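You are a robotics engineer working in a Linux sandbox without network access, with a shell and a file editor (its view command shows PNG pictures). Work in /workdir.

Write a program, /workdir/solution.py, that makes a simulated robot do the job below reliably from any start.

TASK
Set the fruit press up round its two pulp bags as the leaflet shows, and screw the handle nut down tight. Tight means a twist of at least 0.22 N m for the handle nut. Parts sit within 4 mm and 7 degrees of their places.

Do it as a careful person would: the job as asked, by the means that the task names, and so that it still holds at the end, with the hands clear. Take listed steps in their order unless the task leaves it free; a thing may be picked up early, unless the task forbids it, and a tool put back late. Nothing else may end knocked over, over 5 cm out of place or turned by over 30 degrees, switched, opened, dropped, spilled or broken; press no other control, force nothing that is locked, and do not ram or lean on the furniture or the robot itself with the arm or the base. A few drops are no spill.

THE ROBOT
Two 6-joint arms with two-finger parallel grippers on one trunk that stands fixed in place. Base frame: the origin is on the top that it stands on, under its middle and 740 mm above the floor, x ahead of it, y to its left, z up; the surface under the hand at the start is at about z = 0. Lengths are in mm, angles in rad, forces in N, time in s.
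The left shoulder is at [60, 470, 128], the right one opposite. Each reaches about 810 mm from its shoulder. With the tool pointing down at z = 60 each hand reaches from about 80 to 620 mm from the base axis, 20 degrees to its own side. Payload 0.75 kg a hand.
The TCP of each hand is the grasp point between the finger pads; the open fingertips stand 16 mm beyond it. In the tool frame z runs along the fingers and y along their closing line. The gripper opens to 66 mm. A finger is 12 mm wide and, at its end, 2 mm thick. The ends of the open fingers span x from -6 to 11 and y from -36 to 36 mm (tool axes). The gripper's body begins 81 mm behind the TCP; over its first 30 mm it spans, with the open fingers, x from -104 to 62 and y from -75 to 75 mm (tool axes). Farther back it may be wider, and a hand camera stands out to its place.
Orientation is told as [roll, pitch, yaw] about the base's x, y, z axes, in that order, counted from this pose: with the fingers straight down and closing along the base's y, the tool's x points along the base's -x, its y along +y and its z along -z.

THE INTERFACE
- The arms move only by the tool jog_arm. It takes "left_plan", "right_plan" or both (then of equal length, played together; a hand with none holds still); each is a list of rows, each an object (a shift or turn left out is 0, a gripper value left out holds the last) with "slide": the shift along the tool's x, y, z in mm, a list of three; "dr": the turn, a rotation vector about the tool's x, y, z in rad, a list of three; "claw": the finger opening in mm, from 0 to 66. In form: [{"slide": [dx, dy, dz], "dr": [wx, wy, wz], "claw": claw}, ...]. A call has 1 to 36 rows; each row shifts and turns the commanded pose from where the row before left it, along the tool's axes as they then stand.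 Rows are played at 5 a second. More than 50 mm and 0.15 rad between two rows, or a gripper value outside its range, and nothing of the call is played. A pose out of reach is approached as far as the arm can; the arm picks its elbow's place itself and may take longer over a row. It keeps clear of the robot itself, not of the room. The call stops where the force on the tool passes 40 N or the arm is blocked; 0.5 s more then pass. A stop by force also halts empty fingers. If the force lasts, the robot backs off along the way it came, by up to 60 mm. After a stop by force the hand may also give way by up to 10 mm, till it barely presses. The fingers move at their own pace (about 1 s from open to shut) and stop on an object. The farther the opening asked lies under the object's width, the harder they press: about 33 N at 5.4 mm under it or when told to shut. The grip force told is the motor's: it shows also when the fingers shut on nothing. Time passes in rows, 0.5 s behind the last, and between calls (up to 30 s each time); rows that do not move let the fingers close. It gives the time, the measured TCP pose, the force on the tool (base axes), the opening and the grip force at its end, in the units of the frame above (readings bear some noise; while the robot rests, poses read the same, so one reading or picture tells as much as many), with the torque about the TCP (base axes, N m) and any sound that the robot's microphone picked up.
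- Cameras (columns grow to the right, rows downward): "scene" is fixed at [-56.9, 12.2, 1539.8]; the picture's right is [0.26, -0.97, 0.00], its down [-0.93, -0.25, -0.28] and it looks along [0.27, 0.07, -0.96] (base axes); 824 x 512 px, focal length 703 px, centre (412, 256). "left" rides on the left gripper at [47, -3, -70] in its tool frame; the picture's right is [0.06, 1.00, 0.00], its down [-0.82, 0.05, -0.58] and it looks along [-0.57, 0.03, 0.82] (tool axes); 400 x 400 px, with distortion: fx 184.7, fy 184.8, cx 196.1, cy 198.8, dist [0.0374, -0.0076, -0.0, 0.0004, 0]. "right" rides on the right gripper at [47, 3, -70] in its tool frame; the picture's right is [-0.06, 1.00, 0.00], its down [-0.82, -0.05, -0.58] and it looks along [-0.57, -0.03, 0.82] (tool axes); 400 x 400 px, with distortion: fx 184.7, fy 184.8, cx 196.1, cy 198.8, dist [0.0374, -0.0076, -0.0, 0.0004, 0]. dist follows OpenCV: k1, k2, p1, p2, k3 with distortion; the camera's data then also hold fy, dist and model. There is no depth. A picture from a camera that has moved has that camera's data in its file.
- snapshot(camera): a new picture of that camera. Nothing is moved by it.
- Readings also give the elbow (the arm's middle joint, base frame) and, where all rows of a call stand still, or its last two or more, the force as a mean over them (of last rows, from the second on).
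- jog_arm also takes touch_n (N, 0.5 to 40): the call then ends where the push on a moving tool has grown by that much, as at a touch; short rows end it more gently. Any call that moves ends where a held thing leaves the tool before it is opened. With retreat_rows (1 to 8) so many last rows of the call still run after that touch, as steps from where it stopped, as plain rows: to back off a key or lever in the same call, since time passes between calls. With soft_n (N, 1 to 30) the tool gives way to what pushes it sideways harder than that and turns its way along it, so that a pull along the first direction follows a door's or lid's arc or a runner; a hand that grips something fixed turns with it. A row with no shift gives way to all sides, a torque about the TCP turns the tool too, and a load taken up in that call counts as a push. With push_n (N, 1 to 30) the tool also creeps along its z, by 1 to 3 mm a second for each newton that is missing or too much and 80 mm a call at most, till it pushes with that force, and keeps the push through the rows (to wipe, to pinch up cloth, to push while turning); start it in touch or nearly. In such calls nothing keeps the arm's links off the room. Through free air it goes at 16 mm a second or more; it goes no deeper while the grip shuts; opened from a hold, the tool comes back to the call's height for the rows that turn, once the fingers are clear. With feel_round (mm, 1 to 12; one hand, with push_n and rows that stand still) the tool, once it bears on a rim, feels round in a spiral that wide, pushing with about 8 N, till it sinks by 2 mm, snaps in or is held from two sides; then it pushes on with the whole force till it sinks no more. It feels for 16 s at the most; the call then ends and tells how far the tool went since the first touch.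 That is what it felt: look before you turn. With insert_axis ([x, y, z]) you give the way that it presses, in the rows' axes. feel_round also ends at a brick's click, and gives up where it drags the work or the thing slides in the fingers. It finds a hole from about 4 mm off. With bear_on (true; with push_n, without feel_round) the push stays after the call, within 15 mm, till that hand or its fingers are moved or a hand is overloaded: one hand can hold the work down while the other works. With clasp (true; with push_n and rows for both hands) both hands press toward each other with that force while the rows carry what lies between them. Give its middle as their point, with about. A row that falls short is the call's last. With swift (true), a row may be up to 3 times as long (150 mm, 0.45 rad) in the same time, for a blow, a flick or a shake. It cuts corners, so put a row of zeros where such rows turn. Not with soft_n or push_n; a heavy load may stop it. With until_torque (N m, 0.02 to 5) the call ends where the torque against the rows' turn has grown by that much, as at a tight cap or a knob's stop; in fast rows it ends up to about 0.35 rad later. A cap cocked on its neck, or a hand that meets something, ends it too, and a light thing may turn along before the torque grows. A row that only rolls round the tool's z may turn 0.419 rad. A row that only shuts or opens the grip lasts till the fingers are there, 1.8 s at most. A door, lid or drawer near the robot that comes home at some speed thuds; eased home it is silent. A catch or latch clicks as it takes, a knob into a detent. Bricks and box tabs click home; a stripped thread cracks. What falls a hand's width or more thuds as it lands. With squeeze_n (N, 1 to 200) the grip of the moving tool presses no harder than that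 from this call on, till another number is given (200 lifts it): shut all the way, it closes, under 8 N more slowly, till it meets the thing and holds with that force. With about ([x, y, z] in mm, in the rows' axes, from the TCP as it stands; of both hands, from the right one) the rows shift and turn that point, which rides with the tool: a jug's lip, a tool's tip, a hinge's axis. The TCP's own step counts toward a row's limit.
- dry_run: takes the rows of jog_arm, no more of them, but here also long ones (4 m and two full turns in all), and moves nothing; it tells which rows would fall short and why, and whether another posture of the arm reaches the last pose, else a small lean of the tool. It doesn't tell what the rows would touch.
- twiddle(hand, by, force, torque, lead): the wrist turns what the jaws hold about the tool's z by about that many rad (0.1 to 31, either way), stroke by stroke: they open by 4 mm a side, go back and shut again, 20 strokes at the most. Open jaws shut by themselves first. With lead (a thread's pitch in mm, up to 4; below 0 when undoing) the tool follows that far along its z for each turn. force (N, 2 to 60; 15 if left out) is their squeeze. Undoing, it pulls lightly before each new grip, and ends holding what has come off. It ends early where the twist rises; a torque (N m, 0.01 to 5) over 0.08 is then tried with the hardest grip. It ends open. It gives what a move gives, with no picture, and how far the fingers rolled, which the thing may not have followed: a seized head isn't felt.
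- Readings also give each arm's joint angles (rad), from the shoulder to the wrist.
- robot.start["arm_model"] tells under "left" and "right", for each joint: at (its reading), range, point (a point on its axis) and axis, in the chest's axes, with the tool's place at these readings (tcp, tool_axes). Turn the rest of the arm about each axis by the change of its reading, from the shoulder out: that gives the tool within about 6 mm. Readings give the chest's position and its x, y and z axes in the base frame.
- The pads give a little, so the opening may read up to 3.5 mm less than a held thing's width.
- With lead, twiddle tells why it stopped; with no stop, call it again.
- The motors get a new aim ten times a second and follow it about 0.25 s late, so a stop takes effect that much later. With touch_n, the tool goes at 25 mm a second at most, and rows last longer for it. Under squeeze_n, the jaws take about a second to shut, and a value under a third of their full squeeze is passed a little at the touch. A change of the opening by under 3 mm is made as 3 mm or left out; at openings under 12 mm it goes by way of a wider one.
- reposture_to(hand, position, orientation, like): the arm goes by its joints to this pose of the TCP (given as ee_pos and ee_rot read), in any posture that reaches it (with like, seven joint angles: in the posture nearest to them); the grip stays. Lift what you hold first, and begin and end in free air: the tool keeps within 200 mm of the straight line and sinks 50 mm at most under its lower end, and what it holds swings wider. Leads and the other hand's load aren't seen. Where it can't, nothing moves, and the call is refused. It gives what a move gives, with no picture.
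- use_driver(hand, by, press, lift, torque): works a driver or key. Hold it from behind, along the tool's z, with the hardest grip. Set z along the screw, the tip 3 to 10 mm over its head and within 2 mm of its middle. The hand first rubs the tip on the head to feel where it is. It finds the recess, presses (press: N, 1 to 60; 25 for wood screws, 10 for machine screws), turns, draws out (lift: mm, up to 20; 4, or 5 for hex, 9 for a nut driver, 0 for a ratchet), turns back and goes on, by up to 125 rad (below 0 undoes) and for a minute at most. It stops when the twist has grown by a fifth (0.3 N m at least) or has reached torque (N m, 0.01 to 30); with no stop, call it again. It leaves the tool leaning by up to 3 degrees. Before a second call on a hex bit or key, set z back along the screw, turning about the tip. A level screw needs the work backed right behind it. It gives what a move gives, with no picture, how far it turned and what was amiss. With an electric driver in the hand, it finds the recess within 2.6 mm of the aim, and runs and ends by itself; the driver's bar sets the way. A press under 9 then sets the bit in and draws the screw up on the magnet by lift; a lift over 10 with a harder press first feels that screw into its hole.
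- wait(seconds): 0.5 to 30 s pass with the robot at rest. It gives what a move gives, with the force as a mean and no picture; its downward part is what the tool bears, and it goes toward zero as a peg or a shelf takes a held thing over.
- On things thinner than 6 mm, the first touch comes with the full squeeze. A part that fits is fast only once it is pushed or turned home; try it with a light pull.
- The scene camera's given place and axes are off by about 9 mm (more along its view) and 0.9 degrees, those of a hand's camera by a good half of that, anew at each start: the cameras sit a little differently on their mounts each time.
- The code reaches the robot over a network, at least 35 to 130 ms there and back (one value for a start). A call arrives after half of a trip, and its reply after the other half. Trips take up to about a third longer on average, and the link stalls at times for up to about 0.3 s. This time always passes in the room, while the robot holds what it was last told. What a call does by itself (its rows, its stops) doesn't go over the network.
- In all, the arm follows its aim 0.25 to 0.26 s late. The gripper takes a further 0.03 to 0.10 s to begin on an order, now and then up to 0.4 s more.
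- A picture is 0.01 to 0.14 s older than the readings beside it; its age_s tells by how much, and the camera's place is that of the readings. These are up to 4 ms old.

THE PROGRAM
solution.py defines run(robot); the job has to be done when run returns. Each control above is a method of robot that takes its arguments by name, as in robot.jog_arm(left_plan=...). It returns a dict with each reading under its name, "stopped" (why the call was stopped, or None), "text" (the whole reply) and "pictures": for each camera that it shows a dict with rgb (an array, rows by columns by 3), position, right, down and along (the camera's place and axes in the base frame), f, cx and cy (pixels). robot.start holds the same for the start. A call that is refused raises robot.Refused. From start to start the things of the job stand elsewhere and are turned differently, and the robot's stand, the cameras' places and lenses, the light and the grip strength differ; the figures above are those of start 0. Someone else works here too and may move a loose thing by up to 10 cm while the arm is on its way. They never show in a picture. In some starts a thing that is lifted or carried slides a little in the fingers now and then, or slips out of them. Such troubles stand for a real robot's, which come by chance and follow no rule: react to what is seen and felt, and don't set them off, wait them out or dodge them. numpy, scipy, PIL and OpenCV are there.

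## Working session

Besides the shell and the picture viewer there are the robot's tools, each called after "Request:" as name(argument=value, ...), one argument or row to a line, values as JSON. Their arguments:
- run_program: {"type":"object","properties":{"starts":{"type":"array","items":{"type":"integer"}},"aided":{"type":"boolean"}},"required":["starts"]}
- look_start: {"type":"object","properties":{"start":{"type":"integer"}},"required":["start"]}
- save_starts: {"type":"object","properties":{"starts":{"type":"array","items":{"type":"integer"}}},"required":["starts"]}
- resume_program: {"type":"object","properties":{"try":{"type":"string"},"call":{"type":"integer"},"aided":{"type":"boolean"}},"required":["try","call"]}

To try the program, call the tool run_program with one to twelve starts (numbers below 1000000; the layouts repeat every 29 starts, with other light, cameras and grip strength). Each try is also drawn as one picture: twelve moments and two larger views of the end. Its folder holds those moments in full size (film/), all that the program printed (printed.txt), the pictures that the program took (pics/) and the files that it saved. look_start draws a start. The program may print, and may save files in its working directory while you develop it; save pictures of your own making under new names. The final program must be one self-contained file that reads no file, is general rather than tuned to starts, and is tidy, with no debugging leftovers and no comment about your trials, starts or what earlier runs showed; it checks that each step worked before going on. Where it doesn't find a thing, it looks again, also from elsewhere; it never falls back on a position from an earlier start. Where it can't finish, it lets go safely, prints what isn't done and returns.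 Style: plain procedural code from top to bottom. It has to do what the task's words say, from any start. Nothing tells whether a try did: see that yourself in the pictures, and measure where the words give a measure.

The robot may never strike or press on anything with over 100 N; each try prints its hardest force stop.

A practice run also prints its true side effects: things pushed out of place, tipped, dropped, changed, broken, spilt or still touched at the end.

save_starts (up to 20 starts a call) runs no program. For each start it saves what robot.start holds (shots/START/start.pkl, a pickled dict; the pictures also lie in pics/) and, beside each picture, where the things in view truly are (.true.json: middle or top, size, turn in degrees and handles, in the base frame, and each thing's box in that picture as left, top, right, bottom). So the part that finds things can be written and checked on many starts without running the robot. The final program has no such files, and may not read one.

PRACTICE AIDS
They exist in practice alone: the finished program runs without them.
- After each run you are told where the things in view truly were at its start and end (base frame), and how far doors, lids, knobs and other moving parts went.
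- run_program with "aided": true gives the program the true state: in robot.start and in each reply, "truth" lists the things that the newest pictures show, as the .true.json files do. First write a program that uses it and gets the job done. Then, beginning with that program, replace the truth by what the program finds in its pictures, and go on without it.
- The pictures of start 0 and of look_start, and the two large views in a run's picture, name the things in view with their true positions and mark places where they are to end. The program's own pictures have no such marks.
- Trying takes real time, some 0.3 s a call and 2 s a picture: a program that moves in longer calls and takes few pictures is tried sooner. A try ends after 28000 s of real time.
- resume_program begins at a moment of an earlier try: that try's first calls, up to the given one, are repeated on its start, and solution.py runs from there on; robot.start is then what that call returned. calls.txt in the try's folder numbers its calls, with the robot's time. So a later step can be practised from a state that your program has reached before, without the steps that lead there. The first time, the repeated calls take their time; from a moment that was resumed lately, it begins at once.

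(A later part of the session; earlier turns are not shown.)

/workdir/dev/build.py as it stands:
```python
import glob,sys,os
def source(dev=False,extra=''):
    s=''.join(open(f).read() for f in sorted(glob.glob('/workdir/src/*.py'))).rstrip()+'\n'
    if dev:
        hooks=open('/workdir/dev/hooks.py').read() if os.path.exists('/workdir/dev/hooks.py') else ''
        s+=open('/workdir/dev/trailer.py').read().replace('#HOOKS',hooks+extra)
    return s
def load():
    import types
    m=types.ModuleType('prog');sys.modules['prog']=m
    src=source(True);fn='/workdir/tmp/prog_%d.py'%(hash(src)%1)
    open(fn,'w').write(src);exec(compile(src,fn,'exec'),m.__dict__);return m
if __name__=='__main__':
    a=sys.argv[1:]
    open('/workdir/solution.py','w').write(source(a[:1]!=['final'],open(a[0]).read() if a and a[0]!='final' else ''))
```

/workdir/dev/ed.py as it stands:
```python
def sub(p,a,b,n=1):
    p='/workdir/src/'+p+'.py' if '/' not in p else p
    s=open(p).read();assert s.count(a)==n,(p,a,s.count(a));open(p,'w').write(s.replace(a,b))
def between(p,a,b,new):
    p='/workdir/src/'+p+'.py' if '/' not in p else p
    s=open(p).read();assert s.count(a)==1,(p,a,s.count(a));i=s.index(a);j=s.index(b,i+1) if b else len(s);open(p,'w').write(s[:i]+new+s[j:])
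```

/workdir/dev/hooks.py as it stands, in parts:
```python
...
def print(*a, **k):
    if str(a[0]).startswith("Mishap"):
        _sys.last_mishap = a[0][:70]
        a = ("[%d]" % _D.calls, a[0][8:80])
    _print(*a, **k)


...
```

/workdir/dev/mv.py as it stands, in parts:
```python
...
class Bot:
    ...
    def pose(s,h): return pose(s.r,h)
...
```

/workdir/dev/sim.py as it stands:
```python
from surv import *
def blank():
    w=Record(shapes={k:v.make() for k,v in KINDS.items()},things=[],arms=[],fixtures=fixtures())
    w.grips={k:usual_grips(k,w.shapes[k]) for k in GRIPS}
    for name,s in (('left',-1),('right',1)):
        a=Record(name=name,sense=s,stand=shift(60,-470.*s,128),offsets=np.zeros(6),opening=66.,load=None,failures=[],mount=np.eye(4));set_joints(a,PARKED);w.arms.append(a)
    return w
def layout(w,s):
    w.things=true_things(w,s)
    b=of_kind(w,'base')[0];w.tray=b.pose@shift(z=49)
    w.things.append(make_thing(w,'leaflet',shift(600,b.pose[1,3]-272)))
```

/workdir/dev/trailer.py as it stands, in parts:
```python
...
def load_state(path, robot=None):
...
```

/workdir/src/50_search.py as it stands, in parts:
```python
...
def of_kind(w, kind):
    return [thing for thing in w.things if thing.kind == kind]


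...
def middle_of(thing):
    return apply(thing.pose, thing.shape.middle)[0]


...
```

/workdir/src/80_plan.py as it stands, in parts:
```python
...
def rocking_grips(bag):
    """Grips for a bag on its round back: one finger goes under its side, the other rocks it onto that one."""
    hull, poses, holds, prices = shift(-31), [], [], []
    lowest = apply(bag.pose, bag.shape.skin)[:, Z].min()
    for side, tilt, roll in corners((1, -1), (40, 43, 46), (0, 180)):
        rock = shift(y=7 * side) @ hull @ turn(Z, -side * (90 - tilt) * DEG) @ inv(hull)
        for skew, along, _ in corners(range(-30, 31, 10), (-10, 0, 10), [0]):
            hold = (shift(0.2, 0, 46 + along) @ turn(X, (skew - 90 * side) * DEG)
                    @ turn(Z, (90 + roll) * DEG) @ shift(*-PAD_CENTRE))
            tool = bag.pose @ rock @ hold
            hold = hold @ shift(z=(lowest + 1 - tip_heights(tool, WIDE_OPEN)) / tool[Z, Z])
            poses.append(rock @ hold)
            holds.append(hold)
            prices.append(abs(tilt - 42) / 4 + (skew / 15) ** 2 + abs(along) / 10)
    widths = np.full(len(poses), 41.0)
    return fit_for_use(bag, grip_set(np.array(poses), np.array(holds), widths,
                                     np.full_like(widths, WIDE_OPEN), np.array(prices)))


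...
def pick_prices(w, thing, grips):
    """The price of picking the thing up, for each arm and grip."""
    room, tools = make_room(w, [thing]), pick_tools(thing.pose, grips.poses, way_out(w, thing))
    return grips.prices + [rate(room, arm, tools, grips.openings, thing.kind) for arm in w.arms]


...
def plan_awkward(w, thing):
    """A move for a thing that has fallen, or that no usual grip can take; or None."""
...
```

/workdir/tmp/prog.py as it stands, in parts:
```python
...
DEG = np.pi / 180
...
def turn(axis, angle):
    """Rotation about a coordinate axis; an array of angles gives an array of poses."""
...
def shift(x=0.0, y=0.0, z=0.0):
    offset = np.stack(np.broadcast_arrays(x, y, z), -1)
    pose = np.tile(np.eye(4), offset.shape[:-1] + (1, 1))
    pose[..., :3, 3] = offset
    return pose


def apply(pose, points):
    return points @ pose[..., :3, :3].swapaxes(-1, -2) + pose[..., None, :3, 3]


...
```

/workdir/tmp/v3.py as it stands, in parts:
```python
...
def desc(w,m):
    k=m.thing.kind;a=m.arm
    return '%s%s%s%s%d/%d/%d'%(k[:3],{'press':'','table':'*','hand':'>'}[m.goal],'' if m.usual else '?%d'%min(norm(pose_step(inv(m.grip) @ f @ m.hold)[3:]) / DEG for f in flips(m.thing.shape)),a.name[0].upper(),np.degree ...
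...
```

```bash
cd /workdir; cat > tmp/a7.py <<'EOF'
import sys;sys.path.insert(0,'tmp')
from v8 import *
from v3 import desc
import glob
for d in ('019_start12','019_start13','019_start2'):
    for fn in sorted(glob.glob(f'runs/{d}/state_0[1-9]_*'))[:9:4]:
        w=load_state(fn)
        for t in of_kind(w,'bag'):
            if t.pose[Z,X]<-0.9:
                g=rocking_grips(t);t0=time.time()
                tips=apply(g.poses,np.array([(4,33,16),(4,-33,16)]))
                up=tips[np.arange(len(tips)),tips[:,:,0].argmin(1)];lo=tips[np.arange(len(tips)),tips[:,:,0].argmax(1)]
                s=np.sign(g.poses[:,Y,Z])
                m=plan_awkward(w,t)
                print(d,fn[-14:],middle_of(t).round(),t.pose[Z,:3].round(2),'n',len(g.poses),'up y',np.ptp([up[:,1]*s]).round(),(up[:,1]*s).mean().round(1),'over deck',(-19.8-up[:,0]).min().round(1),(-19.8-up[:,0]).max().round(1),'lo z',(20.5-lo[:,0]).mean().round(1),
                  'depth',apply(inv(g.holds),np.array([[0,0,46.]]))[:,0,2].mean().round(1),np.isfinite(pick_prices(w,t,g)).sum(1),m and desc(w,m),'%.0fs'%(time.time()-t0),flush=True)
EOF
timeout 500 python tmp/a7.py
```

```text
019_start12 _floor_c93.pkl [ 112. -168.   20.] [-1.   -0.09  0.01] n 420 up y 10.0 12.8 over deck 2.2 13.0 lo z 2.5 depth 9.0 [ 82 204] bag*?47R42/70/41 1s
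019_start12 floor_c252.pkl [ 121. -173.   21.] [-0.99 -0.1   0.01] n 420 up y 11.0 13.0 over deck 1.7 13.1 lo z 2.3 depth 8.8 [ 76 162] bag*?50R49/70/41 1s
019_start12 floor_c377.pkl [ 101. -174.   20.] [-1.  -0.1  0. ] n 420 up y 10.0 12.7 over deck 2.3 13.2 lo z 2.6 depth 9.3 [100 156] bag*?50R49/70/41 1s
019_start13 _floor_c99.pkl [ 524. -217.   21.] [-0.99  0.1   0.03] n 420 up y 11.0 13.7 over deck 1.1 12.5 lo z 1.6 depth 7.7 [ 0 94] bag*?47R41/70/41 1s
019_start13 floor_c275.pkl [ 531. -218.   22.] [-0.99  0.1   0.03] n 418 up y 11.0 13.8 over deck 0.9 12.5 lo z 1.5 depth 7.6 [ 0 96] bag*?47R43/70/41 1s
019_start2 floor_c113.pkl [278. -67.  20.] [-0.99  0.1   0.  ] n 420 up y 11.0 12.6 over deck 2.1 13.4 lo z 2.7 depth 9.3 [24 54] bag*?47R41/70/41 1s
019_start2 floor_c283.pkl [289. -76.  20.] [-0.99  0.11  0.01] n 420 up y 11.0 12.7 over deck 1.9 13.3 lo z 2.6 depth 9.2 [28 60] bag*?47L46/60/41 1s
019_start2 floor_c421.pkl [258. -30.  20.] [-0.99 -0.11  0.01] n 420 up y 11.0 12.7 over deck 2.0 13.4 lo z 2.6 depth 9.2 [26 36] bag*?46L38/80/41 1s
```

```bash
cd /workdir; cat > tmp/e3.py <<'EOF'
import sys;sys.path.insert(0,'dev')
from ed import *
sub('80_plan','''        rock = shift(y=7 * side) @ hull @ turn(Z, -side * (90 - tilt) * DEG) @ inv(hull)
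''','''        rock = level @ shift(y=7 * side) @ turn(Z, -side * (90 - tilt) * DEG) @ inv(hull)
''')
sub('80_plan','''    lowest = apply(bag.pose, bag.shape.skin)[:, Z].min()
    for side''','''    level, lowest = hull @ turn(Z, -np.arcsin(bag.pose[Z, Y])), apply(bag.pose, bag.shape.skin)[:, Z].min()
    for side''')
EOF
python tmp/e3.py; timeout 300 python tmp/a7.py | cut -c1-200; (timeout 250 python tmp/v8.py 4 23 | cut -c1-250 | tail -5)
```

```text
019_start12 _floor_c93.pkl [ 112. -168.   20.] [-1.   -0.09  0.01] n 504 up y 6.0 13.7 over deck 1.3 10.8 lo z 2.0 depth 7.4 [ 88 300] bag*?41R47/70/41 1s
019_start12 floor_c252.pkl [ 121. -173.   21.] [-0.99 -0.1   0.01] n 504 up y 6.0 13.9 over deck 0.8 10.7 lo z 1.8 depth 7.0 [112 270] bag*?53R46/70/41 1s
019_start12 floor_c377.pkl [ 101. -174.   20.] [-1.  -0.1  0. ] n 504 up y 6.0 13.6 over deck 1.4 10.9 lo z 2.2 depth 7.6 [124 246] bag*?52R46/70/41 1s
019_start13 _floor_c99.pkl [ 524. -217.   21.] [-0.99  0.1   0.03] n 434 up y 7.0 14.4 over deck 2.0 10.2 lo z 0.6 depth 6.6 [ 0 94] bag*?41R46/70/41 1s
019_start13 floor_c275.pkl [ 531. -218.   22.] [-0.99  0.1   0.03] n 428 up y 7.0 14.5 over deck 1.9 10.2 lo z 0.4 depth 6.5 [ 0 88] bag*?41R46/70/41 1s
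019_start2 floor_c113.pkl [278. -67.  20.] [-0.99  0.1   0.  ] n 504 up y 6.0 13.6 over deck 1.3 11.0 lo z 2.2 depth 7.6 [10 88] bag*?41R46/70/41 1s
019_start2 floor_c283.pkl [289. -76.  20.] [-0.99  0.11  0.01] n 504 up y 6.0 13.7 over deck 1.2 10.9 lo z 2.1 depth 7.5 [12 72] bag*?43R44/70/41 1s
019_start2 floor_c421.pkl [258. -30.  20.] [-0.99 -0.11  0.01] n 504 up y 6.0 13.6 over deck 1.2 10.9 lo z 2.1 depth 7.5 [12 82] bag*?43R41/80/41 1s
[0 0s] tighten 0.50
4 True cpu 27 sim 917 calls 382 pics 142 noroute 0 travels 70 [10, 12, 12, 14, 14, 15, 15, 15, 15, 15] strokes 19
[0 0s] tighten 0.50
23 True cpu 29 sim 956 calls 390 pics 146 noroute 0 travels 78 [6, 10, 11, 12, 12, 13, 13, 14, 14, 15] strokes 15
```

```bash
cd /workdir; python dev/build.py
```

```text
(no output)
```

Request:
run_program(
  starts=[30,35,38,50,51,52,55,45,47,32,33,36],
)

```text
start 30: the program ran to its end; ended at 1634 s after 847 calls; force stops 0; side effects: none; picture: runs/020_start30/film.png
truly, at the start (base frame, mm): press base middle [418.0, 58.0, 124.0], turned -89.0 degrees; cage floor middle [321.0, 285.0, 12.0], turned -91.0 degrees; oak stave middle [638.0, 476.0, 60.0], turned -79.0 degrees; oak stave middle [667.0, 120.0, 60.0], turned -79.0 degrees; oak stave middle [439.0, 537.0, 60.0], turned 77.0 degrees; oak stave middle [698.0, 358.0, 60.0], turned -89.0 degrees; oak stave middle [557.0, 564.0, 60.0], turned 6.0 degrees; oak stave middle [434.0, 271.0, 60.0], turned -62.0 degrees; oak stave middle [615.0, 183.0, 60.0], turned 153.0 degrees; oak stave middle [688.0, 187.0, 60.0], turned 114.0 degrees; cage hoop middle [293.0, 521.0, 9.0], turned -178.0 degrees; pulp bag middle [384.0, -337.0, 46.0], turned -72.0 degrees; half-moon board middle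 [394.0, -184.0, 20.0], turned -106.0 degrees; press block middle [632.0, 36.0, 17.0], turned -97.0 degrees; pulp bag middle [531.0, -130.0, 46.0], turned 42.0 degrees; half-moon board middle [239.0, -364.0, 20.0], turned -66.0 degrees
truly, at the end (base frame, mm): press base middle [419.0, 58.0, 124.0], turned -89.0 degrees; cage floor middle [425.0, 59.0, 62.0], turned -89.0 degrees; oak stave middle [473.0, 13.0, 116.0], turned -133.0 degrees; oak stave middle [358.0, 57.0, 116.0], turned 91.0 degrees; oak stave middle [376.0, 104.0, 116.0], turned 46.0 degrees; oak stave middle [470.0, 106.0, 116.0], turned -43.0 degrees; oak stave middle [423.0, 125.0, 116.0], turned 2.0 degrees; oak stave middle [379.0, 11.0, 116.0], turned 136.0 degrees; oak stave middle [426.0, -8.0, 116.0], turned -179.0 degrees; cage hoop middle [425.0, 58.0, 159.0], turned -88.0 degrees; pulp bag middle [455.0, 59.0, 102.0], turned -89.0 degrees; half-moon board middle [453.0, 59.0, 168.0], turned -89.0 degrees; press block middle [425.0, 33.0, 181.0], turned -89.0 degrees; pulp bag middle [393.0, 57.0, 102.0], turned 91.0 degrees; half-moon board middle [394.0, 58.0, 168.0], turned 92.0 degrees; press block middle [422.0, 85.0, 181.0], turned 92.0 degrees
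[53 130s] map 22 cpu 49 ba 0.39
[381] a stave slipped out of the left hand.
[844 1627s] tighten 0.48
The press is set up and its nut is tight.
[847 1634s] END cpu 124 MB 260

start 35: the program ran to its end; ended at 3683 s after 976 calls; force stops 0; side effects: none; picture: runs/020_start35/film.png
truly, at the start (base frame, mm): press base middle [395.0, -100.0, 124.0], turned -90.0 degrees; cage floor middle [288.0, 128.0, 12.0], turned -173.0 degrees; oak stave middle [693.0, 7.0, 60.0], turned 48.0 degrees; oak stave middle [505.0, 414.0, 60.0], turned 9.0 degrees; oak stave middle [623.0, -56.0, 60.0], turned 117.0 degrees; oak stave middle [565.0, -136.0, 60.0], turned -140.0 degrees; oak stave middle [418.0, 109.0, 60.0], turned -77.0 degrees; oak stave middle [634.0, 112.0, 60.0], turned -114.0 degrees; oak stave middle [604.0, 320.0, 60.0], turned 140.0 degrees; oak stave middle [599.0, 196.0, 60.0], turned -100.0 degrees; cage hoop middle [245.0, 370.0, 9.0], turned 30.0 degrees; pulp bag middle [546.0, -495.0, 46.0], turned 116.0 degrees; half-moon board middle [451.0, -322.0, 20.0], turned -81.0 degrees; press block middle [187.0, -52.0, 17.0], turned 172.0 degrees; pulp bag middle [344.0, -516.0, 46.0], turned 141.0 degrees; half-moon board middle [447.0, -473.0, 20.0], turned -92.0 degrees
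truly, at the end (base frame, mm): press base middle [395.0, -100.0, 124.0], turned -90.0 degrees; cage floor middle [423.0, -51.0, 125.0], turned -54.0 degrees; oak stave middle [693.0, 7.0, 60.0], turned 48.0 degrees; oak stave middle [505.0, 414.0, 60.0], turned 9.0 degrees; oak stave middle [623.0, -56.0, 60.0], turned 117.0 degrees; oak stave middle [565.0, -136.0, 60.0], turned -140.0 degrees; oak stave middle [418.0, 109.0, 60.0], turned -77.0 degrees; oak stave middle [634.0, 112.0, 60.0], turned -114.0 degrees; oak stave middle [604.0, 320.0, 60.0], turned 140.0 degrees; oak stave middle [599.0, 196.0, 60.0], turned -100.0 degrees; cage hoop middle [245.0, 370.0, 9.0], turned 30.0 degrees; pulp bag middle [546.0, -495.0, 46.0], turned 116.0 degrees; half-moon board middle [451.0, -322.0, 20.0], turned -81.0 degrees; press block middle [187.0, -52.0, 17.0], turned 172.0 degrees; pulp bag middle [344.0, -516.0, 46.0], turned 141.0 degrees; half-moon board middle [447.0, -473.0, 20.0], turned -92.0 degrees
[53 128s] map 22 cpu 47 
[71] a floor slipped out of the right hand.
[253] a floor is not to be found or not to be reached.
[342] a floor is not to be found or not to be reached.
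[437] a floor is not to be found or not to be reached.
[524] a floor is not to be found or not to be reached.
[614] a floor is not to be found or not to be reached.
[706] a floor is not to be found or not to be reached.
[794] a floor is not to be found or not to be reached.
[887] a floor is not to be found or not to be reached.
[975] a floor is not to be found or not to be reached.
Not done: placing the floor, placing the bag, placing the stave, placing the hoop, placing the board, placing the block, placing the plate, placing the washer, placing the nut, tightening the nut.
[976 3683s] END cpu 990 MB 269

start 38: the program ran to its end; ended at 2770 s after 1263 calls; force stops 2, the hardest at 62 N; side effects: none; picture: runs/020_start38/film.png
truly, at the start (base frame, mm): press base middle [400.0, 92.0, 124.0], turned -91.0 degrees; cage floor middle [325.0, 325.0, 12.0], turned -90.0 degrees; oak stave middle [411.0, 521.0, 60.0], turned -50.0 degrees; oak stave middle [621.0, 580.0, 60.0], turned 176.0 degrees; oak stave middle [511.0, 258.0, 68.0], turned 58.0 degrees; oak stave middle [633.0, 494.0, 60.0], turned -65.0 degrees; oak stave middle [544.0, 505.0, 68.0], turned -90.0 degrees; oak stave middle [438.0, 275.0, 60.0], turned -45.0 degrees; oak stave middle [145.0, 348.0, 60.0], turned -32.0 degrees; oak stave middle [548.0, 613.0, 60.0], turned 9.0 degrees; cage hoop middle [269.0, 554.0, 9.0], turned 64.0 degrees; pulp bag middle [639.0, 112.0, 46.0], turned -134.0 degrees; half-moon board middle [344.0, -228.0, 20.0], turned 96.0 degrees; press block middle [169.0, -65.0, 17.0], turned 12.0 degrees; pulp bag middle [521.0, -157.0, 46.0], turned -59.0 degrees; half-moon board middle [487.0, -391.0, 20.0], turned 112.0 degrees
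truly, at the end (base frame, mm): press base middle [400.0, 92.0, 124.0], turned -91.0 degrees; cage floor middle [405.0, 91.0, 62.0], turned -91.0 degrees; oak stave middle [471.0, 90.0, 116.0], turned -91.0 degrees; oak stave middle [359.0, 139.0, 116.0], turned 44.0 degrees; oak stave middle [339.0, 91.0, 116.0], turned 89.0 degrees; oak stave middle [406.0, 157.0, 116.0], turned 0.0 degrees; oak stave middle [363.0, 50.0, 116.0], turned 134.0 degrees; oak stave middle [451.0, 45.0, 116.0], turned -136.0 degrees; oak stave middle [405.0, 25.0, 116.0], turned 179.0 degrees; oak stave middle [448.0, 133.0, 116.0], turned -45.0 degrees; cage hoop middle [406.0, 91.0, 159.0], turned -93.0 degrees; pulp bag middle [435.0, 90.0, 102.0], turned -91.0 degrees; half-moon board middle [307.0, 371.0, 20.0], turned -30.0 degrees; press block middle [169.0, -65.0, 17.0], turned 12.0 degrees; pulp bag middle [375.0, 94.0, 102.0], turned 89.0 degrees; half-moon board middle [487.0, -391.0, 20.0], turned 112.0 degrees
[53 130s] map 22 cpu 50 ba 0.39
[137] the grip on a bag missed.
[176] the grip on a bag missed.
[217] the grip on a bag missed.
[256] the grip on a bag missed.
[302] the grip on a bag missed.
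[342] the grip on a bag missed.
[384] the grip on a bag missed.
[428] the grip on a bag missed.
[473] the left arm was stopped in row 5 (left hand): the arm was blocked.
[771] the left arm met something on its way.
[774] the left arm was stopped in row 32 (left hand): the force on the tool pa
[847] a hoop does not go down into its place.
[852] a hoop slipped out of the left hand.
[991] the right arm was stopped in row 13 (right hand): the force on the tool 
[995] the right arm was stopped in row 3 (right hand): the arm was blocked.
[998] the right arm was stopped in row 7 (right hand): the arm was blocked.
[1001] the right arm was stopped in row 5 (right hand): the arm was blocked.
[1004] the right arm was stopped in row 5 (right hand): the arm was blocked.
[1007] the right arm was stopped in row 8 (right hand): the arm was blocked.
[1009] the right arm was stopped in row 17 (right hand): the arm was blocked.
[1011] the right arm was stopped in row 10 (right hand): the arm was blocked.
[1157] a board does not go down into its place.
[1246] a board does not go down into its place.
Not done: placing the board, placing the block, placing the plate, placing the washer, placing the nut, tightening the nut.
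[1263 2770s] END cpu 217 MB 278

start 50: the program ran to its end; ended at 2146 s after 1097 calls; force stops 0; side effects: none; picture: runs/020_start50/film.png
truly, at the start (base frame, mm): press base middle [390.0, -114.0, 124.0], turned -90.0 degrees; cage floor middle [314.0, 110.0, 12.0], turned -172.0 degrees; oak stave middle [506.0, 376.0, 60.0], turned -37.0 degrees; oak stave middle [421.0, 380.0, 60.0], turned -37.0 degrees; oak stave middle [609.0, 93.0, 60.0], turned 76.0 degrees; oak stave middle [684.0, 84.0, 60.0], turned 153.0 degrees; oak stave middle [768.0, 226.0, 60.0], turned -18.0 degrees; oak stave middle [695.0, 202.0, 60.0], turned -111.0 degrees; oak stave middle [681.0, -92.0, 60.0], turned 131.0 degrees; oak stave middle [674.0, 373.0, 60.0], turned -55.0 degrees; cage hoop middle [248.0, 343.0, 9.0], turned 35.0 degrees; pulp bag middle [608.0, -80.0, 46.0], turned -83.0 degrees; half-moon board middle [458.0, -370.0, 20.0], turned -170.0 degrees; press block middle [159.0, -104.0, 17.0], turned -175.0 degrees; pulp bag middle [526.0, -492.0, 46.0], turned 179.0 degrees; half-moon board middle [379.0, -539.0, 20.0], turned -156.0 degrees
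truly, at the end (base frame, mm): press base middle [390.0, -114.0, 124.0], turned -90.0 degrees; cage floor middle [395.0, -113.0, 62.0], turned -91.0 degrees; oak stave middle [349.0, -66.0, 116.0], turned 45.0 degrees; oak stave middle [442.0, -161.0, 116.0], turned -136.0 degrees; oak stave middle [348.0, -160.0, 116.0], turned 133.0 degrees; oak stave middle [329.0, -113.0, 116.0], turned 90.0 degrees; oak stave middle [462.0, -113.0, 116.0], turned -91.0 degrees; oak stave middle [394.0, -181.0, 116.0], turned 179.0 degrees; cage hoop middle [396.0, -114.0, 159.0], turned 87.0 degrees; pulp bag middle [363.0, -114.0, 102.0], turned 87.0 degrees; half-moon board middle [367.0, -114.0, 168.0], turned 88.0 degrees; press block middle [397.0, -141.0, 181.0], turned -91.0 degrees; half-moon board middle [426.0, -116.0, 168.0], turned -92.0 degrees; press block middle [399.0, -89.0, 181.0], turned -90.0 degrees; bridge piece middle [397.0, -113.0, 209.0], turned 90.0 degrees; thrust collar middle [396.0, -113.0, 226.0], turned -105.0 degrees
[53 129s] map 22 cpu 48 
[111] the grip on a bag missed.
[156] the grip on a bag missed.
[620] a board does not go down into its place.
[748] the right arm was stopped in row 1 (right hand): the arm was blocked (ha
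[1077 2119s] tighten 0.10
[1094 2139s] tighten 0.39
The press is set up and its nut is tight.
[1097 2146s] END cpu 148 MB 267

start 51: the program ran to its end; ended at 1318 s after 587 calls; force stops 0; side effects: none; picture: runs/020_start51/film.png
truly, at the start (base frame, mm): press base middle [395.0, 100.0, 124.0], turned -90.0 degrees; cage floor middle [355.0, 314.0, 12.0], turned -94.0 degrees; oak stave middle [208.0, 366.0, 60.0], turned -116.0 degrees; oak stave middle [537.0, 465.0, 68.0], turned 58.0 degrees; oak stave middle [587.0, 179.0, 60.0], turned -4.0 degrees; oak stave middle [650.0, 172.0, 60.0], turned -95.0 degrees; oak stave middle [607.0, 389.0, 60.0], turned 30.0 degrees; oak stave middle [436.0, 634.0, 60.0], turned -37.0 degrees; oak stave middle [635.0, 460.0, 60.0], turned -125.0 degrees; oak stave middle [433.0, 557.0, 60.0], turned 130.0 degrees; cage hoop middle [265.0, 544.0, 9.0], turned 80.0 degrees; pulp bag middle [538.0, -159.0, 46.0], turned 76.0 degrees; half-moon board middle [128.0, -50.0, 20.0], turned 139.0 degrees; press block middle [582.0, 33.0, 17.0], turned 20.0 degrees; pulp bag middle [545.0, -300.0, 46.0], turned -95.0 degrees; half-moon board middle [315.0, -112.0, 20.0], turned 11.0 degrees
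truly, at the end (base frame, mm): press base middle [395.0, 100.0, 124.0], turned -90.0 degrees; cage floor middle [400.0, 101.0, 62.0], turned -90.0 degrees; oak stave middle [400.0, 35.0, 116.0], turned 180.0 degrees; oak stave middle [587.0, 457.0, 37.0], turned 83.0 degrees; oak stave middle [401.0, 167.0, 116.0], turned 0.0 degrees; oak stave middle [334.0, 101.0, 116.0], turned 90.0 degrees; oak stave middle [447.0, 149.0, 116.0], turned -45.0 degrees; oak stave middle [467.0, 101.0, 116.0], turned -90.0 degrees; oak stave middle [353.0, 54.0, 116.0], turned 133.0 degrees; oak stave middle [353.0, 148.0, 116.0], turned 45.0 degrees; cage hoop middle [265.0, 544.0, 9.0], turned 80.0 degrees; pulp bag middle [370.0, 101.0, 102.0], turned 90.0 degrees; half-moon board middle [128.0, -50.0, 20.0], turned 139.0 degrees; press block middle [358.0, 372.0, 17.0], turned -10.0 degrees; pulp bag middle [432.0, 100.0, 102.0], turned -91.0 degrees; half-moon board middle [315.0, -112.0, 20.0], turned 11.0 degrees
[53 126s] map 21 cpu 52 ba 0.39 le 0.37 ho 0.33
[449] a stave is not to be found or not to be reached.
[466] a stave is not to be found or not to be reached.
[480] a stave is not to be found or not to be reached.
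[496] a stave is not to be found or not to be reached.
[512] a stave is not to be found or not to be reached.
[526] a stave is not to be found or not to be reached.
[541] a stave is not to be found or not to be reached.
[555] a stave is not to be found or not to be reached.
[570] a stave is not to be found or not to be reached.
[586] a stave is not to be found or not to be reached.
Not done: placing the stave, placing the hoop, placing the board, placing the block, placing the plate, placing the washer, placing the nut, tightening the nut.
[587 1318s] END cpu 192 MB 302

start 52: the program ran to its end; ended at 1652 s after 768 calls; force stops 5, the hardest at 54 N; side effects: none; picture: runs/020_start52/film.png
truly, at the start (base frame, mm): press base middle [380.0, 106.0, 124.0], turned -88.0 degrees; cage floor middle [288.0, 339.0, 12.0], turned -81.0 degrees; oak stave middle [557.0, 197.0, 60.0], turned -58.0 degrees; oak stave middle [710.0, 353.0, 60.0], turned -142.0 degrees; oak stave middle [411.0, 344.0, 60.0], turned -120.0 degrees; oak stave middle [700.0, 229.0, 60.0], turned 64.0 degrees; oak stave middle [728.0, 458.0, 60.0], turned -84.0 degrees; oak stave middle [504.0, 618.0, 60.0], turned 98.0 degrees; oak stave middle [373.0, 469.0, 60.0], turned -87.0 degrees; oak stave middle [507.0, 394.0, 68.0], turned 125.0 degrees; cage hoop middle [236.0, 555.0, 9.0], turned -98.0 degrees; pulp bag middle [518.0, -91.0, 46.0], turned -122.0 degrees; half-moon board middle [307.0, -228.0, 20.0], turned -111.0 degrees; press block middle [290.0, -84.0, 17.0], turned 137.0 degrees; pulp bag middle [525.0, -313.0, 46.0], turned -124.0 degrees; half-moon board middle [132.0, -223.0, 20.0], turned -78.0 degrees
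truly, at the end (base frame, mm): press base middle [380.0, 106.0, 124.0], turned -88.0 degrees; cage floor middle [385.0, 106.0, 62.0], turned -86.0 degrees; oak stave middle [381.0, 173.0, 116.0], turned 3.0 degrees; oak stave middle [389.0, 40.0, 116.0], turned -176.0 degrees; oak stave middle [341.0, 56.0, 116.0], turned 138.0 degrees; oak stave middle [435.0, 62.0, 116.0], turned -132.0 degrees; oak stave middle [205.0, 72.0, 19.0], turned 90.0 degrees; oak stave middle [452.0, 110.0, 116.0], turned -87.0 degrees; oak stave middle [425.0, 150.0, 116.0], turned -41.0 degrees; oak stave middle [341.0, 145.0, 116.0], turned 49.0 degrees; cage hoop middle [254.0, 82.0, 50.0], turned -50.0 degrees; pulp bag middle [415.0, 107.0, 102.0], turned -86.0 degrees; half-moon board middle [307.0, -228.0, 20.0], turned -111.0 degrees; press block middle [290.0, -85.0, 17.0], turned 137.0 degrees; pulp bag middle [355.0, 101.0, 102.0], turned 94.0 degrees; half-moon board middle [132.0, -223.0, 20.0], turned -78.0 degrees
[53 126s] map 22 cpu 48 st 0.29
[188] a stave is no longer as it was.
[273] a stave is no longer as it was.
[351] a stave is no longer as it was.
[525] the left arm was stopped in row 16 (left hand): the force on the tool pa
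[529] the left arm was stopped in row 14 (left hand): the force on the tool pa
[597] the left arm met something on its way.
[659] the left arm was stopped in row 4 (left hand): the force on the tool pas
[688] the right arm was stopped in row 2 (right hand): the force on the tool p
[716] the left arm was stopped in row 2 (left hand): the force on the tool pas
[718] there is no way to set a hoop down.
[721] the left arm finds no clear way.
[725] a hoop slipped out of the left hand.
[766] a hoop slipped out of the left hand.
Not done: placing the hoop, placing the board, placing the block, placing the plate, placing the washer, placing the nut, tightening the nut.
[768 1652s] END cpu 166 MB 265

start 55: the program ran to its end; ended at 2236 s after 991 calls; force stops 6, the hardest at 49 N; side effects: press hoop is still touched; picture: runs/020_start55/film.png
truly, at the start (base frame, mm): press base middle [408.0, 100.0, 124.0], turned -90.0 degrees; cage floor middle [325.0, 325.0, 12.0], turned -90.0 degrees; oak stave middle [716.0, 403.0, 60.0], turned -110.0 degrees; oak stave middle [681.0, 322.0, 60.0], turned -30.0 degrees; oak stave middle [152.0, 160.0, 60.0], turned -171.0 degrees; oak stave middle [465.0, 243.0, 60.0], turned 174.0 degrees; oak stave middle [471.0, 637.0, 60.0], turned -60.0 degrees; oak stave middle [615.0, 316.0, 60.0], turned 88.0 degrees; oak stave middle [603.0, 188.0, 60.0], turned 142.0 degrees; oak stave middle [583.0, 102.0, 60.0], turned 165.0 degrees; cage hoop middle [322.0, 560.0, 9.0], turned -23.0 degrees; pulp bag middle [681.0, 137.0, 46.0], turned -64.0 degrees; half-moon board middle [452.0, -122.0, 20.0], turned -88.0 degrees; press block middle [448.0, -276.0, 17.0], turned 11.0 degrees; pulp bag middle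 [553.0, -93.0, 46.0], turned -124.0 degrees; half-moon board middle [311.0, -129.0, 20.0], turned 170.0 degrees
truly, at the end (base frame, mm): press base middle [408.0, 100.0, 124.0], turned -90.0 degrees; cage floor middle [413.0, 99.0, 62.0], turned -90.0 degrees; oak stave middle [459.0, 51.0, 116.0], turned -136.0 degrees; oak stave middle [460.0, 146.0, 116.0], turned -45.0 degrees; oak stave middle [479.0, 98.0, 116.0], turned -90.0 degrees; oak stave middle [413.0, 165.0, 116.0], turned -1.0 degrees; oak stave middle [412.0, 33.0, 116.0], turned 179.0 degrees; oak stave middle [250.0, 157.0, 7.0], turned 45.0 degrees; oak stave middle [366.0, 52.0, 116.0], turned 135.0 degrees; oak stave middle [366.0, 146.0, 116.0], turned 45.0 degrees; cage hoop middle [177.0, 20.0, 139.0], turned -135.0 degrees; pulp bag middle [383.0, 95.0, 102.0], turned 90.0 degrees; half-moon board middle [452.0, -122.0, 20.0], turned -88.0 degrees; press block middle [448.0, -276.0, 17.0], turned 11.0 degrees; pulp bag middle [444.0, 99.0, 102.0], turned -91.0 degrees; half-moon board middle [311.0, -129.0, 20.0], turned 170.0 degrees
[53 125s] map 22 cpu 50 
[61] a floor slipped out of the left hand.
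[452] the left arm was stopped in row 5 (left hand): the force on the tool pas
[455] a hoop slipped out of the left hand.
[502] the left arm was stopped in row 1 (left hand): the force on the tool pas
[586] the left arm was stopped in row 2 (left hand): the force on the tool pas
[663] the grip on a hoop missed.
[735] a hoop slipped out of the right hand.
[778] the right arm met something on its way.
[804] the left arm was stopped in row 1 (left hand): the force on the tool pas
[974] the left arm met something on its way.
[981] the right arm was stopped in row 12 (right hand): the force on the tool 
Not done: placing the hoop, placing the board, placing the block, placing the plate, placing the washer, placing the nut, tightening the nut.
The hands could not withdraw: the right arm was stopped in row 7 (right hand): the force on the tool passed its limit at 40 N (the readings are from after the stop).
[991 2236s] END cpu 236 MB 262

start 45: the program ran to its end; ended at 1739 s after 873 calls; force stops 0; side effects: none; picture: runs/020_start45/film.png
truly, at the start (base frame, mm): press base middle [395.0, 100.0, 124.0], turned -90.0 degrees; cage floor middle [249.0, 327.0, 12.0], turned -100.0 degrees; oak stave middle [511.0, 299.0, 68.0], turned 81.0 degrees; oak stave middle [639.0, 620.0, 60.0], turned 143.0 degrees; oak stave middle [437.0, 293.0, 60.0], turned -134.0 degrees; oak stave middle [572.0, 621.0, 60.0], turned -45.0 degrees; oak stave middle [630.0, 279.0, 60.0], turned -80.0 degrees; oak stave middle [611.0, 372.0, 60.0], turned -164.0 degrees; oak stave middle [631.0, 472.0, 60.0], turned -63.0 degrees; oak stave middle [575.0, 37.0, 60.0], turned 103.0 degrees; cage hoop middle [332.0, 561.0, 9.0], turned 111.0 degrees; pulp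 bag middle [568.0, -124.0, 46.0], turned -104.0 degrees; half-moon board middle [450.0, -141.0, 20.0], turned -176.0 degrees; press block middle [353.0, -112.0, 17.0], turned 173.0 degrees; pulp bag middle [561.0, -277.0, 46.0], turned 78.0 degrees; half-moon board middle [463.0, -338.0, 20.0], turned -105.0 degrees
truly, at the end (base frame, mm): press base middle [395.0, 100.0, 124.0], turned -90.0 degrees; cage floor middle [401.0, 100.0, 62.0], turned -90.0 degrees; oak stave middle [354.0, 147.0, 116.0], turned 44.0 degrees; oak stave middle [447.0, 147.0, 116.0], turned -45.0 degrees; oak stave middle [334.0, 99.0, 116.0], turned 89.0 degrees; oak stave middle [448.0, 52.0, 116.0], turned -135.0 degrees; oak stave middle [468.0, 99.0, 116.0], turned -90.0 degrees; oak stave middle [354.0, 53.0, 116.0], turned 135.0 degrees; oak stave middle [400.0, 166.0, 116.0], turned 0.0 degrees; oak stave middle [401.0, 33.0, 116.0], turned -180.0 degrees; cage hoop middle [401.0, 99.0, 159.0], turned 90.0 degrees; half-moon board middle [371.0, 99.0, 168.0], turned 90.0 degrees; press block middle [401.0, 73.0, 181.0], turned -90.0 degrees; half-moon board middle [431.0, 100.0, 168.0], turned -89.0 degrees; press block middle [400.0, 125.0, 181.0], turned -90.0 degrees; bridge piece middle [401.0, 101.0, 209.0], turned -90.0 degrees
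[53 127s] map 21 cpu 53 
[270] a stave is no longer as it was.
[406] a stave is no longer as it was.
[870 1733s] tighten 0.58
The press is set up and its nut is tight.
[873 1739s] END cpu 142 MB 269

start 47: the program ran to its end; ended at 1638 s after 842 calls; force stops 0; side effects: none; picture: runs/020_start47/film.png
truly, at the start (base frame, mm): press base middle [395.0, 100.0, 124.0], turned -90.0 degrees; cage floor middle [255.0, 330.0, 12.0], turned 0.0 degrees; oak stave middle [718.0, 524.0, 60.0], turned 113.0 degrees; oak stave middle [747.0, 316.0, 60.0], turned -48.0 degrees; oak stave middle [638.0, 389.0, 60.0], turned -90.0 degrees; oak stave middle [402.0, 368.0, 60.0], turned -146.0 degrees; oak stave middle [425.0, 474.0, 60.0], turned -50.0 degrees; oak stave middle [423.0, 264.0, 60.0], turned -129.0 degrees; oak stave middle [615.0, 170.0, 60.0], turned -50.0 degrees; oak stave middle [515.0, 502.0, 68.0], turned -91.0 degrees; cage hoop middle [267.0, 539.0, 9.0], turned 157.0 degrees; pulp bag middle [575.0, -63.0, 46.0], turned -90.0 degrees; half-moon board middle [469.0, -102.0, 20.0], turned -121.0 degrees; press block middle [309.0, -239.0, 17.0], turned 33.0 degrees; pulp bag middle [508.0, -244.0, 46.0], turned 87.0 degrees; half-moon board middle [381.0, -387.0, 20.0], turned 68.0 degrees
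truly, at the end (base frame, mm): press base middle [395.0, 100.0, 124.0], turned -90.0 degrees; cage floor middle [400.0, 100.0, 62.0], turned -90.0 degrees; oak stave middle [353.0, 53.0, 116.0], turned 136.0 degrees; oak stave middle [447.0, 53.0, 116.0], turned -135.0 degrees; oak stave middle [400.0, 34.0, 116.0], turned -179.0 degrees; oak stave middle [447.0, 148.0, 116.0], turned -45.0 degrees; oak stave middle [353.0, 147.0, 116.0], turned 44.0 degrees; oak stave middle [467.0, 100.0, 116.0], turned -90.0 degrees; oak stave middle [401.0, 167.0, 116.0], turned -1.0 degrees; oak stave middle [334.0, 100.0, 116.0], turned 89.0 degrees; cage hoop middle [399.0, 100.0, 159.0], turned -90.0 degrees; half-moon board middle [429.0, 100.0, 168.0], turned -90.0 degrees; press block middle [399.0, 73.0, 181.0], turned 90.0 degrees; half-moon board middle [370.0, 99.0, 168.0], turned 90.0 degrees; press block middle [401.0, 125.0, 181.0], turned -90.0 degrees; bridge piece middle [399.0, 99.0, 209.0], turned 90.0 degrees
[53 131s] map 22 cpu 49 
[348] a stave is no longer as it was.
[839 1631s] tighten 0.46
The press is set up and its nut is tight.
[842 1638s] END cpu 116 MB 287

start 32: the program ran to its end; ended at 1608 s after 837 calls; force stops 0; side effects: none; picture: runs/020_start32/film.png
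truly, at the start (base frame, mm): press base middle [360.0, 97.0, 124.0], turned -90.0 degrees; cage floor middle [256.0, 313.0, 12.0], turned -86.0 degrees; oak stave middle [452.0, 463.0, 68.0], turned 73.0 degrees; oak stave middle [667.0, 384.0, 60.0], turned 152.0 degrees; oak stave middle [562.0, 240.0, 60.0], turned -124.0 degrees; oak stave middle [541.0, 69.0, 60.0], turned 53.0 degrees; oak stave middle [571.0, 547.0, 60.0], turned 32.0 degrees; oak stave middle [443.0, 240.0, 60.0], turned 167.0 degrees; oak stave middle [465.0, 611.0, 60.0], turned -62.0 degrees; oak stave middle [602.0, 121.0, 60.0], turned 171.0 degrees; cage hoop middle [254.0, 546.0, 9.0], turned 35.0 degrees; pulp bag middle [494.0, -165.0, 46.0], turned 108.0 degrees; half-moon board middle [130.0, -133.0, 20.0], turned 158.0 degrees; press block middle [126.0, 139.0, 17.0], turned 84.0 degrees; pulp bag middle [493.0, -340.0, 46.0], turned 132.0 degrees; half-moon board middle [359.0, -320.0, 20.0], turned 142.0 degrees
truly, at the end (base frame, mm): press base middle [360.0, 97.0, 124.0], turned -90.0 degrees; cage floor middle [365.0, 96.0, 62.0], turned -90.0 degrees; oak stave middle [432.0, 97.0, 116.0], turned -90.0 degrees; oak stave middle [299.0, 96.0, 116.0], turned 91.0 degrees; oak stave middle [365.0, 30.0, 116.0], turned 180.0 degrees; oak stave middle [318.0, 144.0, 116.0], turned 46.0 degrees; oak stave middle [366.0, 163.0, 116.0], turned 1.0 degrees; oak stave middle [412.0, 144.0, 116.0], turned -43.0 degrees; oak stave middle [412.0, 50.0, 116.0], turned -136.0 degrees; oak stave middle [318.0, 49.0, 116.0], turned 135.0 degrees; cage hoop middle [366.0, 97.0, 159.0], turned 90.0 degrees; half-moon board middle [335.0, 97.0, 168.0], turned 89.0 degrees; press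 block middle [365.0, 71.0, 181.0], turned 90.0 degrees; half-moon board middle [395.0, 96.0, 168.0], turned -91.0 degrees; press block middle [365.0, 122.0, 181.0], turned -91.0 degrees; bridge piece middle [365.0, 96.0, 209.0], turned -90.0 degrees
[53 126s] map 21 cpu 55 
[594] a block does not sit right.
[788 1504s] tighten 0.10
[834 1602s] tighten 0.52
The press is set up and its nut is tight.
[837 1608s] END cpu 146 MB 269

start 33: the program ran to its end; ended at 1528 s after 819 calls; force stops 0; side effects: none; picture: runs/020_start33/film.png
truly, at the start (base frame, mm): press base middle [393.0, -15.0, 124.0], turned -89.0 degrees; cage floor middle [172.0, 200.0, 12.0], turned 1.0 degrees; oak stave middle [637.0, 463.0, 60.0], turned 43.0 degrees; oak stave middle [410.0, 317.0, 60.0], turned 164.0 degrees; oak stave middle [525.0, 533.0, 60.0], turned -87.0 degrees; oak stave middle [626.0, 203.0, 60.0], turned -99.0 degrees; oak stave middle [658.0, 264.0, 60.0], turned -53.0 degrees; oak stave middle [710.0, 292.0, 60.0], turned -50.0 degrees; oak stave middle [587.0, 145.0, 60.0], turned 99.0 degrees; oak stave middle [622.0, 76.0, 60.0], turned 6.0 degrees; cage hoop middle [259.0, 453.0, 9.0], turned 124.0 degrees; pulp bag middle [552.0, -216.0, 46.0], turned -102.0 degrees; half-moon board middle [433.0, -215.0, 20.0], turned -143.0 degrees; press block middle [137.0, -36.0, 17.0], turned -125.0 degrees; pulp bag middle [541.0, -401.0, 46.0], turned 47.0 degrees; half-moon board middle [445.0, -360.0, 20.0], turned -90.0 degrees
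truly, at the end (base frame, mm): press base middle [393.0, -15.0, 124.0], turned -89.0 degrees; cage floor middle [399.0, -15.0, 62.0], turned -89.0 degrees; oak stave middle [351.0, 31.0, 116.0], turned 46.0 degrees; oak stave middle [352.0, -62.0, 116.0], turned 136.0 degrees; oak stave middle [445.0, 32.0, 116.0], turned -44.0 degrees; oak stave middle [446.0, -61.0, 116.0], turned -135.0 degrees; oak stave middle [398.0, 51.0, 116.0], turned 1.0 degrees; oak stave middle [465.0, -14.0, 116.0], turned -88.0 degrees; oak stave middle [332.0, -16.0, 116.0], turned 91.0 degrees; oak stave middle [400.0, -81.0, 116.0], turned -179.0 degrees; cage hoop middle [398.0, -16.0, 159.0], turned -89.0 degrees; half-moon board middle [370.0, -16.0, 168.0], turned 90.0 degrees; press block middle [400.0, 11.0, 181.0], turned 91.0 degrees; pulp bag middle [368.0, -15.0, 102.0], turned 91.0 degrees; half-moon board middle [429.0, -15.0, 168.0], turned -89.0 degrees; press block middle [401.0, -41.0, 181.0], turned 90.0 degrees
[53 126s] map 22 cpu 49 
[163] a stave is no longer as it was.
[459] the grip on a board missed.
[816 1521s] tighten 0.47
The press is set up and its nut is tight.
[819 1528s] END cpu 121 MB 281

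start 36: the program ran to its end; ended at 1619 s after 777 calls; force stops 3, the hardest at 44 N; side effects: press hoop is still touched; picture: runs/020_start36/film.png
truly, at the start (base frame, mm): press base middle [410.0, 93.0, 124.0], turned -84.0 degrees; cage floor middle [250.0, 333.0, 12.0], turned 174.0 degrees; oak stave middle [658.0, 442.0, 60.0], turned -64.0 degrees; oak stave middle [395.0, 495.0, 60.0], turned -14.0 degrees; oak stave middle [210.0, 197.0, 60.0], turned 146.0 degrees; oak stave middle [624.0, 279.0, 60.0], turned 130.0 degrees; oak stave middle [610.0, 446.0, 60.0], turned -119.0 degrees; oak stave middle [385.0, 355.0, 60.0], turned -74.0 degrees; oak stave middle [625.0, 507.0, 60.0], turned 134.0 degrees; oak stave middle [586.0, 131.0, 60.0], turned -119.0 degrees; cage hoop middle [232.0, 589.0, 9.0], turned -10.0 degrees; pulp bag middle [533.0, -104.0, 46.0], turned -97.0 degrees; half-moon board middle [440.0, -117.0, 20.0], turned -99.0 degrees; press block middle [234.0, -133.0, 17.0], turned 112.0 degrees; pulp bag middle [500.0, -257.0, 46.0], turned 155.0 degrees; half-moon board middle [464.0, -381.0, 20.0], turned 174.0 degrees
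truly, at the end (base frame, mm): press base middle [410.0, 93.0, 124.0], turned -84.0 degrees; cage floor middle [416.0, 94.0, 62.0], turned -84.0 degrees; oak stave middle [482.0, 101.0, 116.0], turned -83.0 degrees; oak stave middle [350.0, 87.0, 116.0], turned 96.0 degrees; oak stave middle [453.0, 139.0, 116.0], turned -39.0 degrees; oak stave middle [371.0, 37.0, 116.0], turned 141.0 degrees; oak stave middle [210.0, 192.0, 7.0], turned 140.0 degrees; oak stave middle [421.0, 263.0, 24.0], turned 83.0 degrees; oak stave middle [422.0, 28.0, 116.0], turned -176.0 degrees; oak stave middle [467.0, 52.0, 116.0], turned -129.0 degrees; cage hoop middle [116.0, -125.0, 128.0], turned 180.0 degrees; pulp bag middle [386.0, 87.0, 102.0], turned 95.0 degrees; half-moon board middle [440.0, -117.0, 20.0], turned -99.0 degrees; press block middle [234.0, -133.0, 17.0], turned 112.0 degrees; pulp bag middle [447.0, 93.0, 102.0], turned -85.0 degrees; half-moon board middle [464.0, -381.0, 20.0], turned 174.0 degrees
[53 130s] map 22 cpu 48 ba 0.38
[63] a floor slipped out of the left hand.
[296] a stave is no longer as it was.
[553] the left arm was stopped in row 2 (left hand): the force on the tool pas
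[648] a hoop does not go down into its place.
[664] the grip on a hoop missed.
[670] a hoop is no longer as it was.
[677] a hoop is no longer as it was.
[696] the grip on a hoop missed.
[735] the right arm was stopped in row 5 (right hand): the force on the tool p
[743] a hoop is no longer as it was.
[751] a hoop is no longer as it was.
[769] the right arm was stopped in row 3 (right hand): the force on the tool p
Not done: placing the hoop, placing the board, placing the block, placing the plate, placing the washer, placing the nut, tightening the nut.
The hands could not withdraw: a hoop is no longer as it was.
[777 1618s] END cpu 143 MB 260
```

```bash
cd /workdir; for s in 52:525 55:452 36:553 38:771; do d=runs/020_start${s%:*}; c=${s#*:}; echo "== $d"; n=$(grep -n "^\[$c .*RECOVER" $d/trace.txt | head -1 | cut -d: -f1); sed -n "$((n-14)),$((n))p" $d/trace.txt | cut -c1-170; grep "^ *$c\b" $d/calls.txt | cut -c1-200; done
```

```text
== runs/020_start52
[514 1036]    glide 45 err [ 2.1 -1.4  2.3] F [0.9 1.8 1.5] Tz 0.01
[515 1037]    glide 25 err [ 0.6  0.2 -0.2] F [ 0.1 -0.5  4.6] Tz -0.05
[515 1037] settle 0 calls 0.7
[516 1038] fingers left 0 -> 11.6
[517 1040]    glide 38 err [-1.1 -0.1 -1.3] F [ 1.2 -0.7 -2.5] Tz 0.04
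[517 1040] settle 0 calls 1.3
[517 1040]    route 58 pts mingap 15
[518 1046] travel True left err 6.6
[520 1046] fit (-2.0 -1.8 -0.5 | 0.4 0.2 0.7) sup 0.07 n 842 views 0.26/1819(-0.7 0.2 -0.1 | 0.1 0.0 -0.1) 0.44/1326(-0.9 1.0 -0.5 | 0.0 -0.1 -0.1)
[522 1046] seek_load (-1.4 -0.1 -0.2 | 0.2 -0.4 -0.4)
[522 1046] fit (-0.8 0.0 0.3 | 0.8 0.3 0.1) sup 0.06 n 839 views 0.26/1829(-0.4 -0.1 -0.3 | 0.1 -0.0 -0.1) 0.45/1346(-0.8 1.1 -0.4 | 0.0 -0.1 -0.2)
[523 1048]    glide 8 err [0.7 1.8 0.6] F [-1.8  3.2 -4. ] Tz 0.04
[524 1049]    glide 2 err [ 0.4 -0.9  0.8] F [ 1.   2.  -0.6] Tz 0.00
[524 1049] settle 2 calls 1.2
[525 1052] RECOVER [379.45 187.78 257.59] Mishap: the left arm was stopped in row 16 (left hand): the force on t
525 1052.3 s jog_arm
== runs/020_start55
[438 816]    route 39 pts mingap 14
[439 822] travel True left err 5.3
[441 822] fit (-1.8 2.3 0.0 | -0.7 0.5 1.2) sup 0.07 n 978 views 0.26/1755(0.3 -0.6 -1.2 | 0.0 0.0 -0.1) 0.40/1618(0.2 -0.1 -0.5 | 0.0 0.2 0.0)
[443 822] seek_load (0.7 -0.2 0.6 | 0.7 -0.6 -0.6)
[443 822] fit (-0.2 1.5 1.0 | -0.4 0.4 0.0) sup 0.07 n 986 views 0.26/1779(-0.4 -0.8 -1.3 | -0.0 0.1 -0.2) 0.39/1617(0.3 -0.1 -0.5 | 0.0 0.2 0.0)
[444 825]    glide 5 err [5.1 2.1 3.5] F [-1.4  4.6 11.2] Tz -0.28
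[445 826]    glide 5 err [1.8 2.3 3.9] F [2.3 2.  9.4] Tz -0.13
[446 826]    glide 4 err [2.3 2.5 4.1] F [-1.3  7.8 15.2] Tz -0.20
[447 827]    glide 5 err [3.7 4.1 2.9] F [-2.2 10.2 15.8] Tz -0.27
[448 828]    glide 5 err [3.9 4.2 2.8] F [-3.1 10.7 16. ] Tz -0.11
[449 829]    glide 6 err [4.3 3.6 2.1] F [-3.1 12.3 18. ] Tz -0.13
[450 830]    glide 5 err [4.4 3.6 2.2] F [ 2.7 12.7 28.6] Tz -0.18
[451 831]    glide 5 err [4.4 3.6 2.4] F [ 2.4 15.1 28.7] Tz -0.12
[451 831] settle 8 calls 7.4
[452 833] RECOVER [418.83 199.85 287.03] Mishap: the left arm was stopped in row 5 (left hand): the force on th
452 832.6 s jog_arm
== runs/020_start36
[540 1084]    glide 38 err [ 0.3 -4.1 -2.5] F [ 0.9 -0.1 -3.8] Tz -0.03
[541 1085]    glide 5 err [0.3 0.1 0.7] F [ 1.3  0.4 -1.7] Tz 0.03
[541 1085] settle 1 calls 0.8
[541 1085]    route 48 pts mingap 15
[542 1093] travel True left err 8.2
[544 1093] fit (1.4 -0.2 2.1 | -0.1 0.1 -1.0) sup 0.04 n 985 views 0.18/1711(-0.2 0.2 -0.9 | -0.1 -0.1 -0.0) 0.36/1646(-1.2 1.8 -0.2 | -0.2 0.1 -0.4)
[546 1093] seek_load (-0.1 -0.5 0.2 | -0.2 -0.4 0.7)
[546 1093] fit (0.4 0.3 2.7 | 0.3 -0.4 -0.6) sup 0.04 n 1000 views 0.18/1710(-0.2 -0.2 -0.6 | -0.1 -0.1 -0.1) 0.35/1666(-1.2 2.2 -0.3 | -0.1 0.1 -0.5)
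[547 1096]    glide 9 err [3.8 3.8 6.9] F [-1.5  4.6 15.4] Tz -0.40
[548 1097]    glide 7 err [4.6 4.  6.3] F [-1.8  7.9 17.1] Tz -0.38
[549 1098]    glide 7 err [4.8 4.  6. ] F [-0.9 10.3 22.8] Tz -0.37
[550 1099]    glide 7 err [5.1 4.2 5.7] F [-0.5 12.2 25.8] Tz -0.24
[551 1100]    glide 7 err [4.7 4.3 5.4] F [ 1.1 13.7 32.3] Tz -0.21
[552 1101]    glide 7 err [4.6 4.7 4.7] F [ 0.6 15.9 36. ] Tz -0.21
[553 1102] RECOVER [401.88 192.14 289.21] Mishap: the left arm was stopped in row 2 (left hand): the force on th
553 1101.9 s jog_arm
== runs/020_start38
[762 1755] seated (1.1 0.4 -0.2 | -0.1 -0.1 0.0)
[762 1755] ==== MOVE 24 hoop left press usual tilt 10/10 w 11 from [267. 561.   9.] to [407.  97. 151.] lift [ 0.  0. 38.] cpu 143
[762 1755]    route 39 pts mingap 17
[763 1760] travel True left err 1.5
[763 1760]    route 18 pts mingap 32
[764 1765] travel True right err 1.5
[765 1765] locate (-0.5 1.0 -0.1 | -0.1 -0.1 1.0) merit 0.44
[766 1767]    glide 46 err [0.4 1.6 1.5] F [0.8 0.7 0.9] Tz 0.00
[767 1768]    glide 25 err [-0.6 -0.5 -0.7] F [-0.6  0.7  1.4] Tz -0.01
[767 1768] settle 0 calls 0.9
[768 1769] fingers left 0 -> 11.6
[769 1771]    glide 38 err [ 0.1 -0.1 -1.6] F [ 0.1  0.1 -4.3] Tz 0.03
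[769 1771] settle 0 calls 0.9
[769 1771]    route 52 pts mingap 17
[771 1779] RECOVER [402.02 244.91 289.94] Mishap: the left arm met something on its way.
771 1778.7 s jog_arm
```

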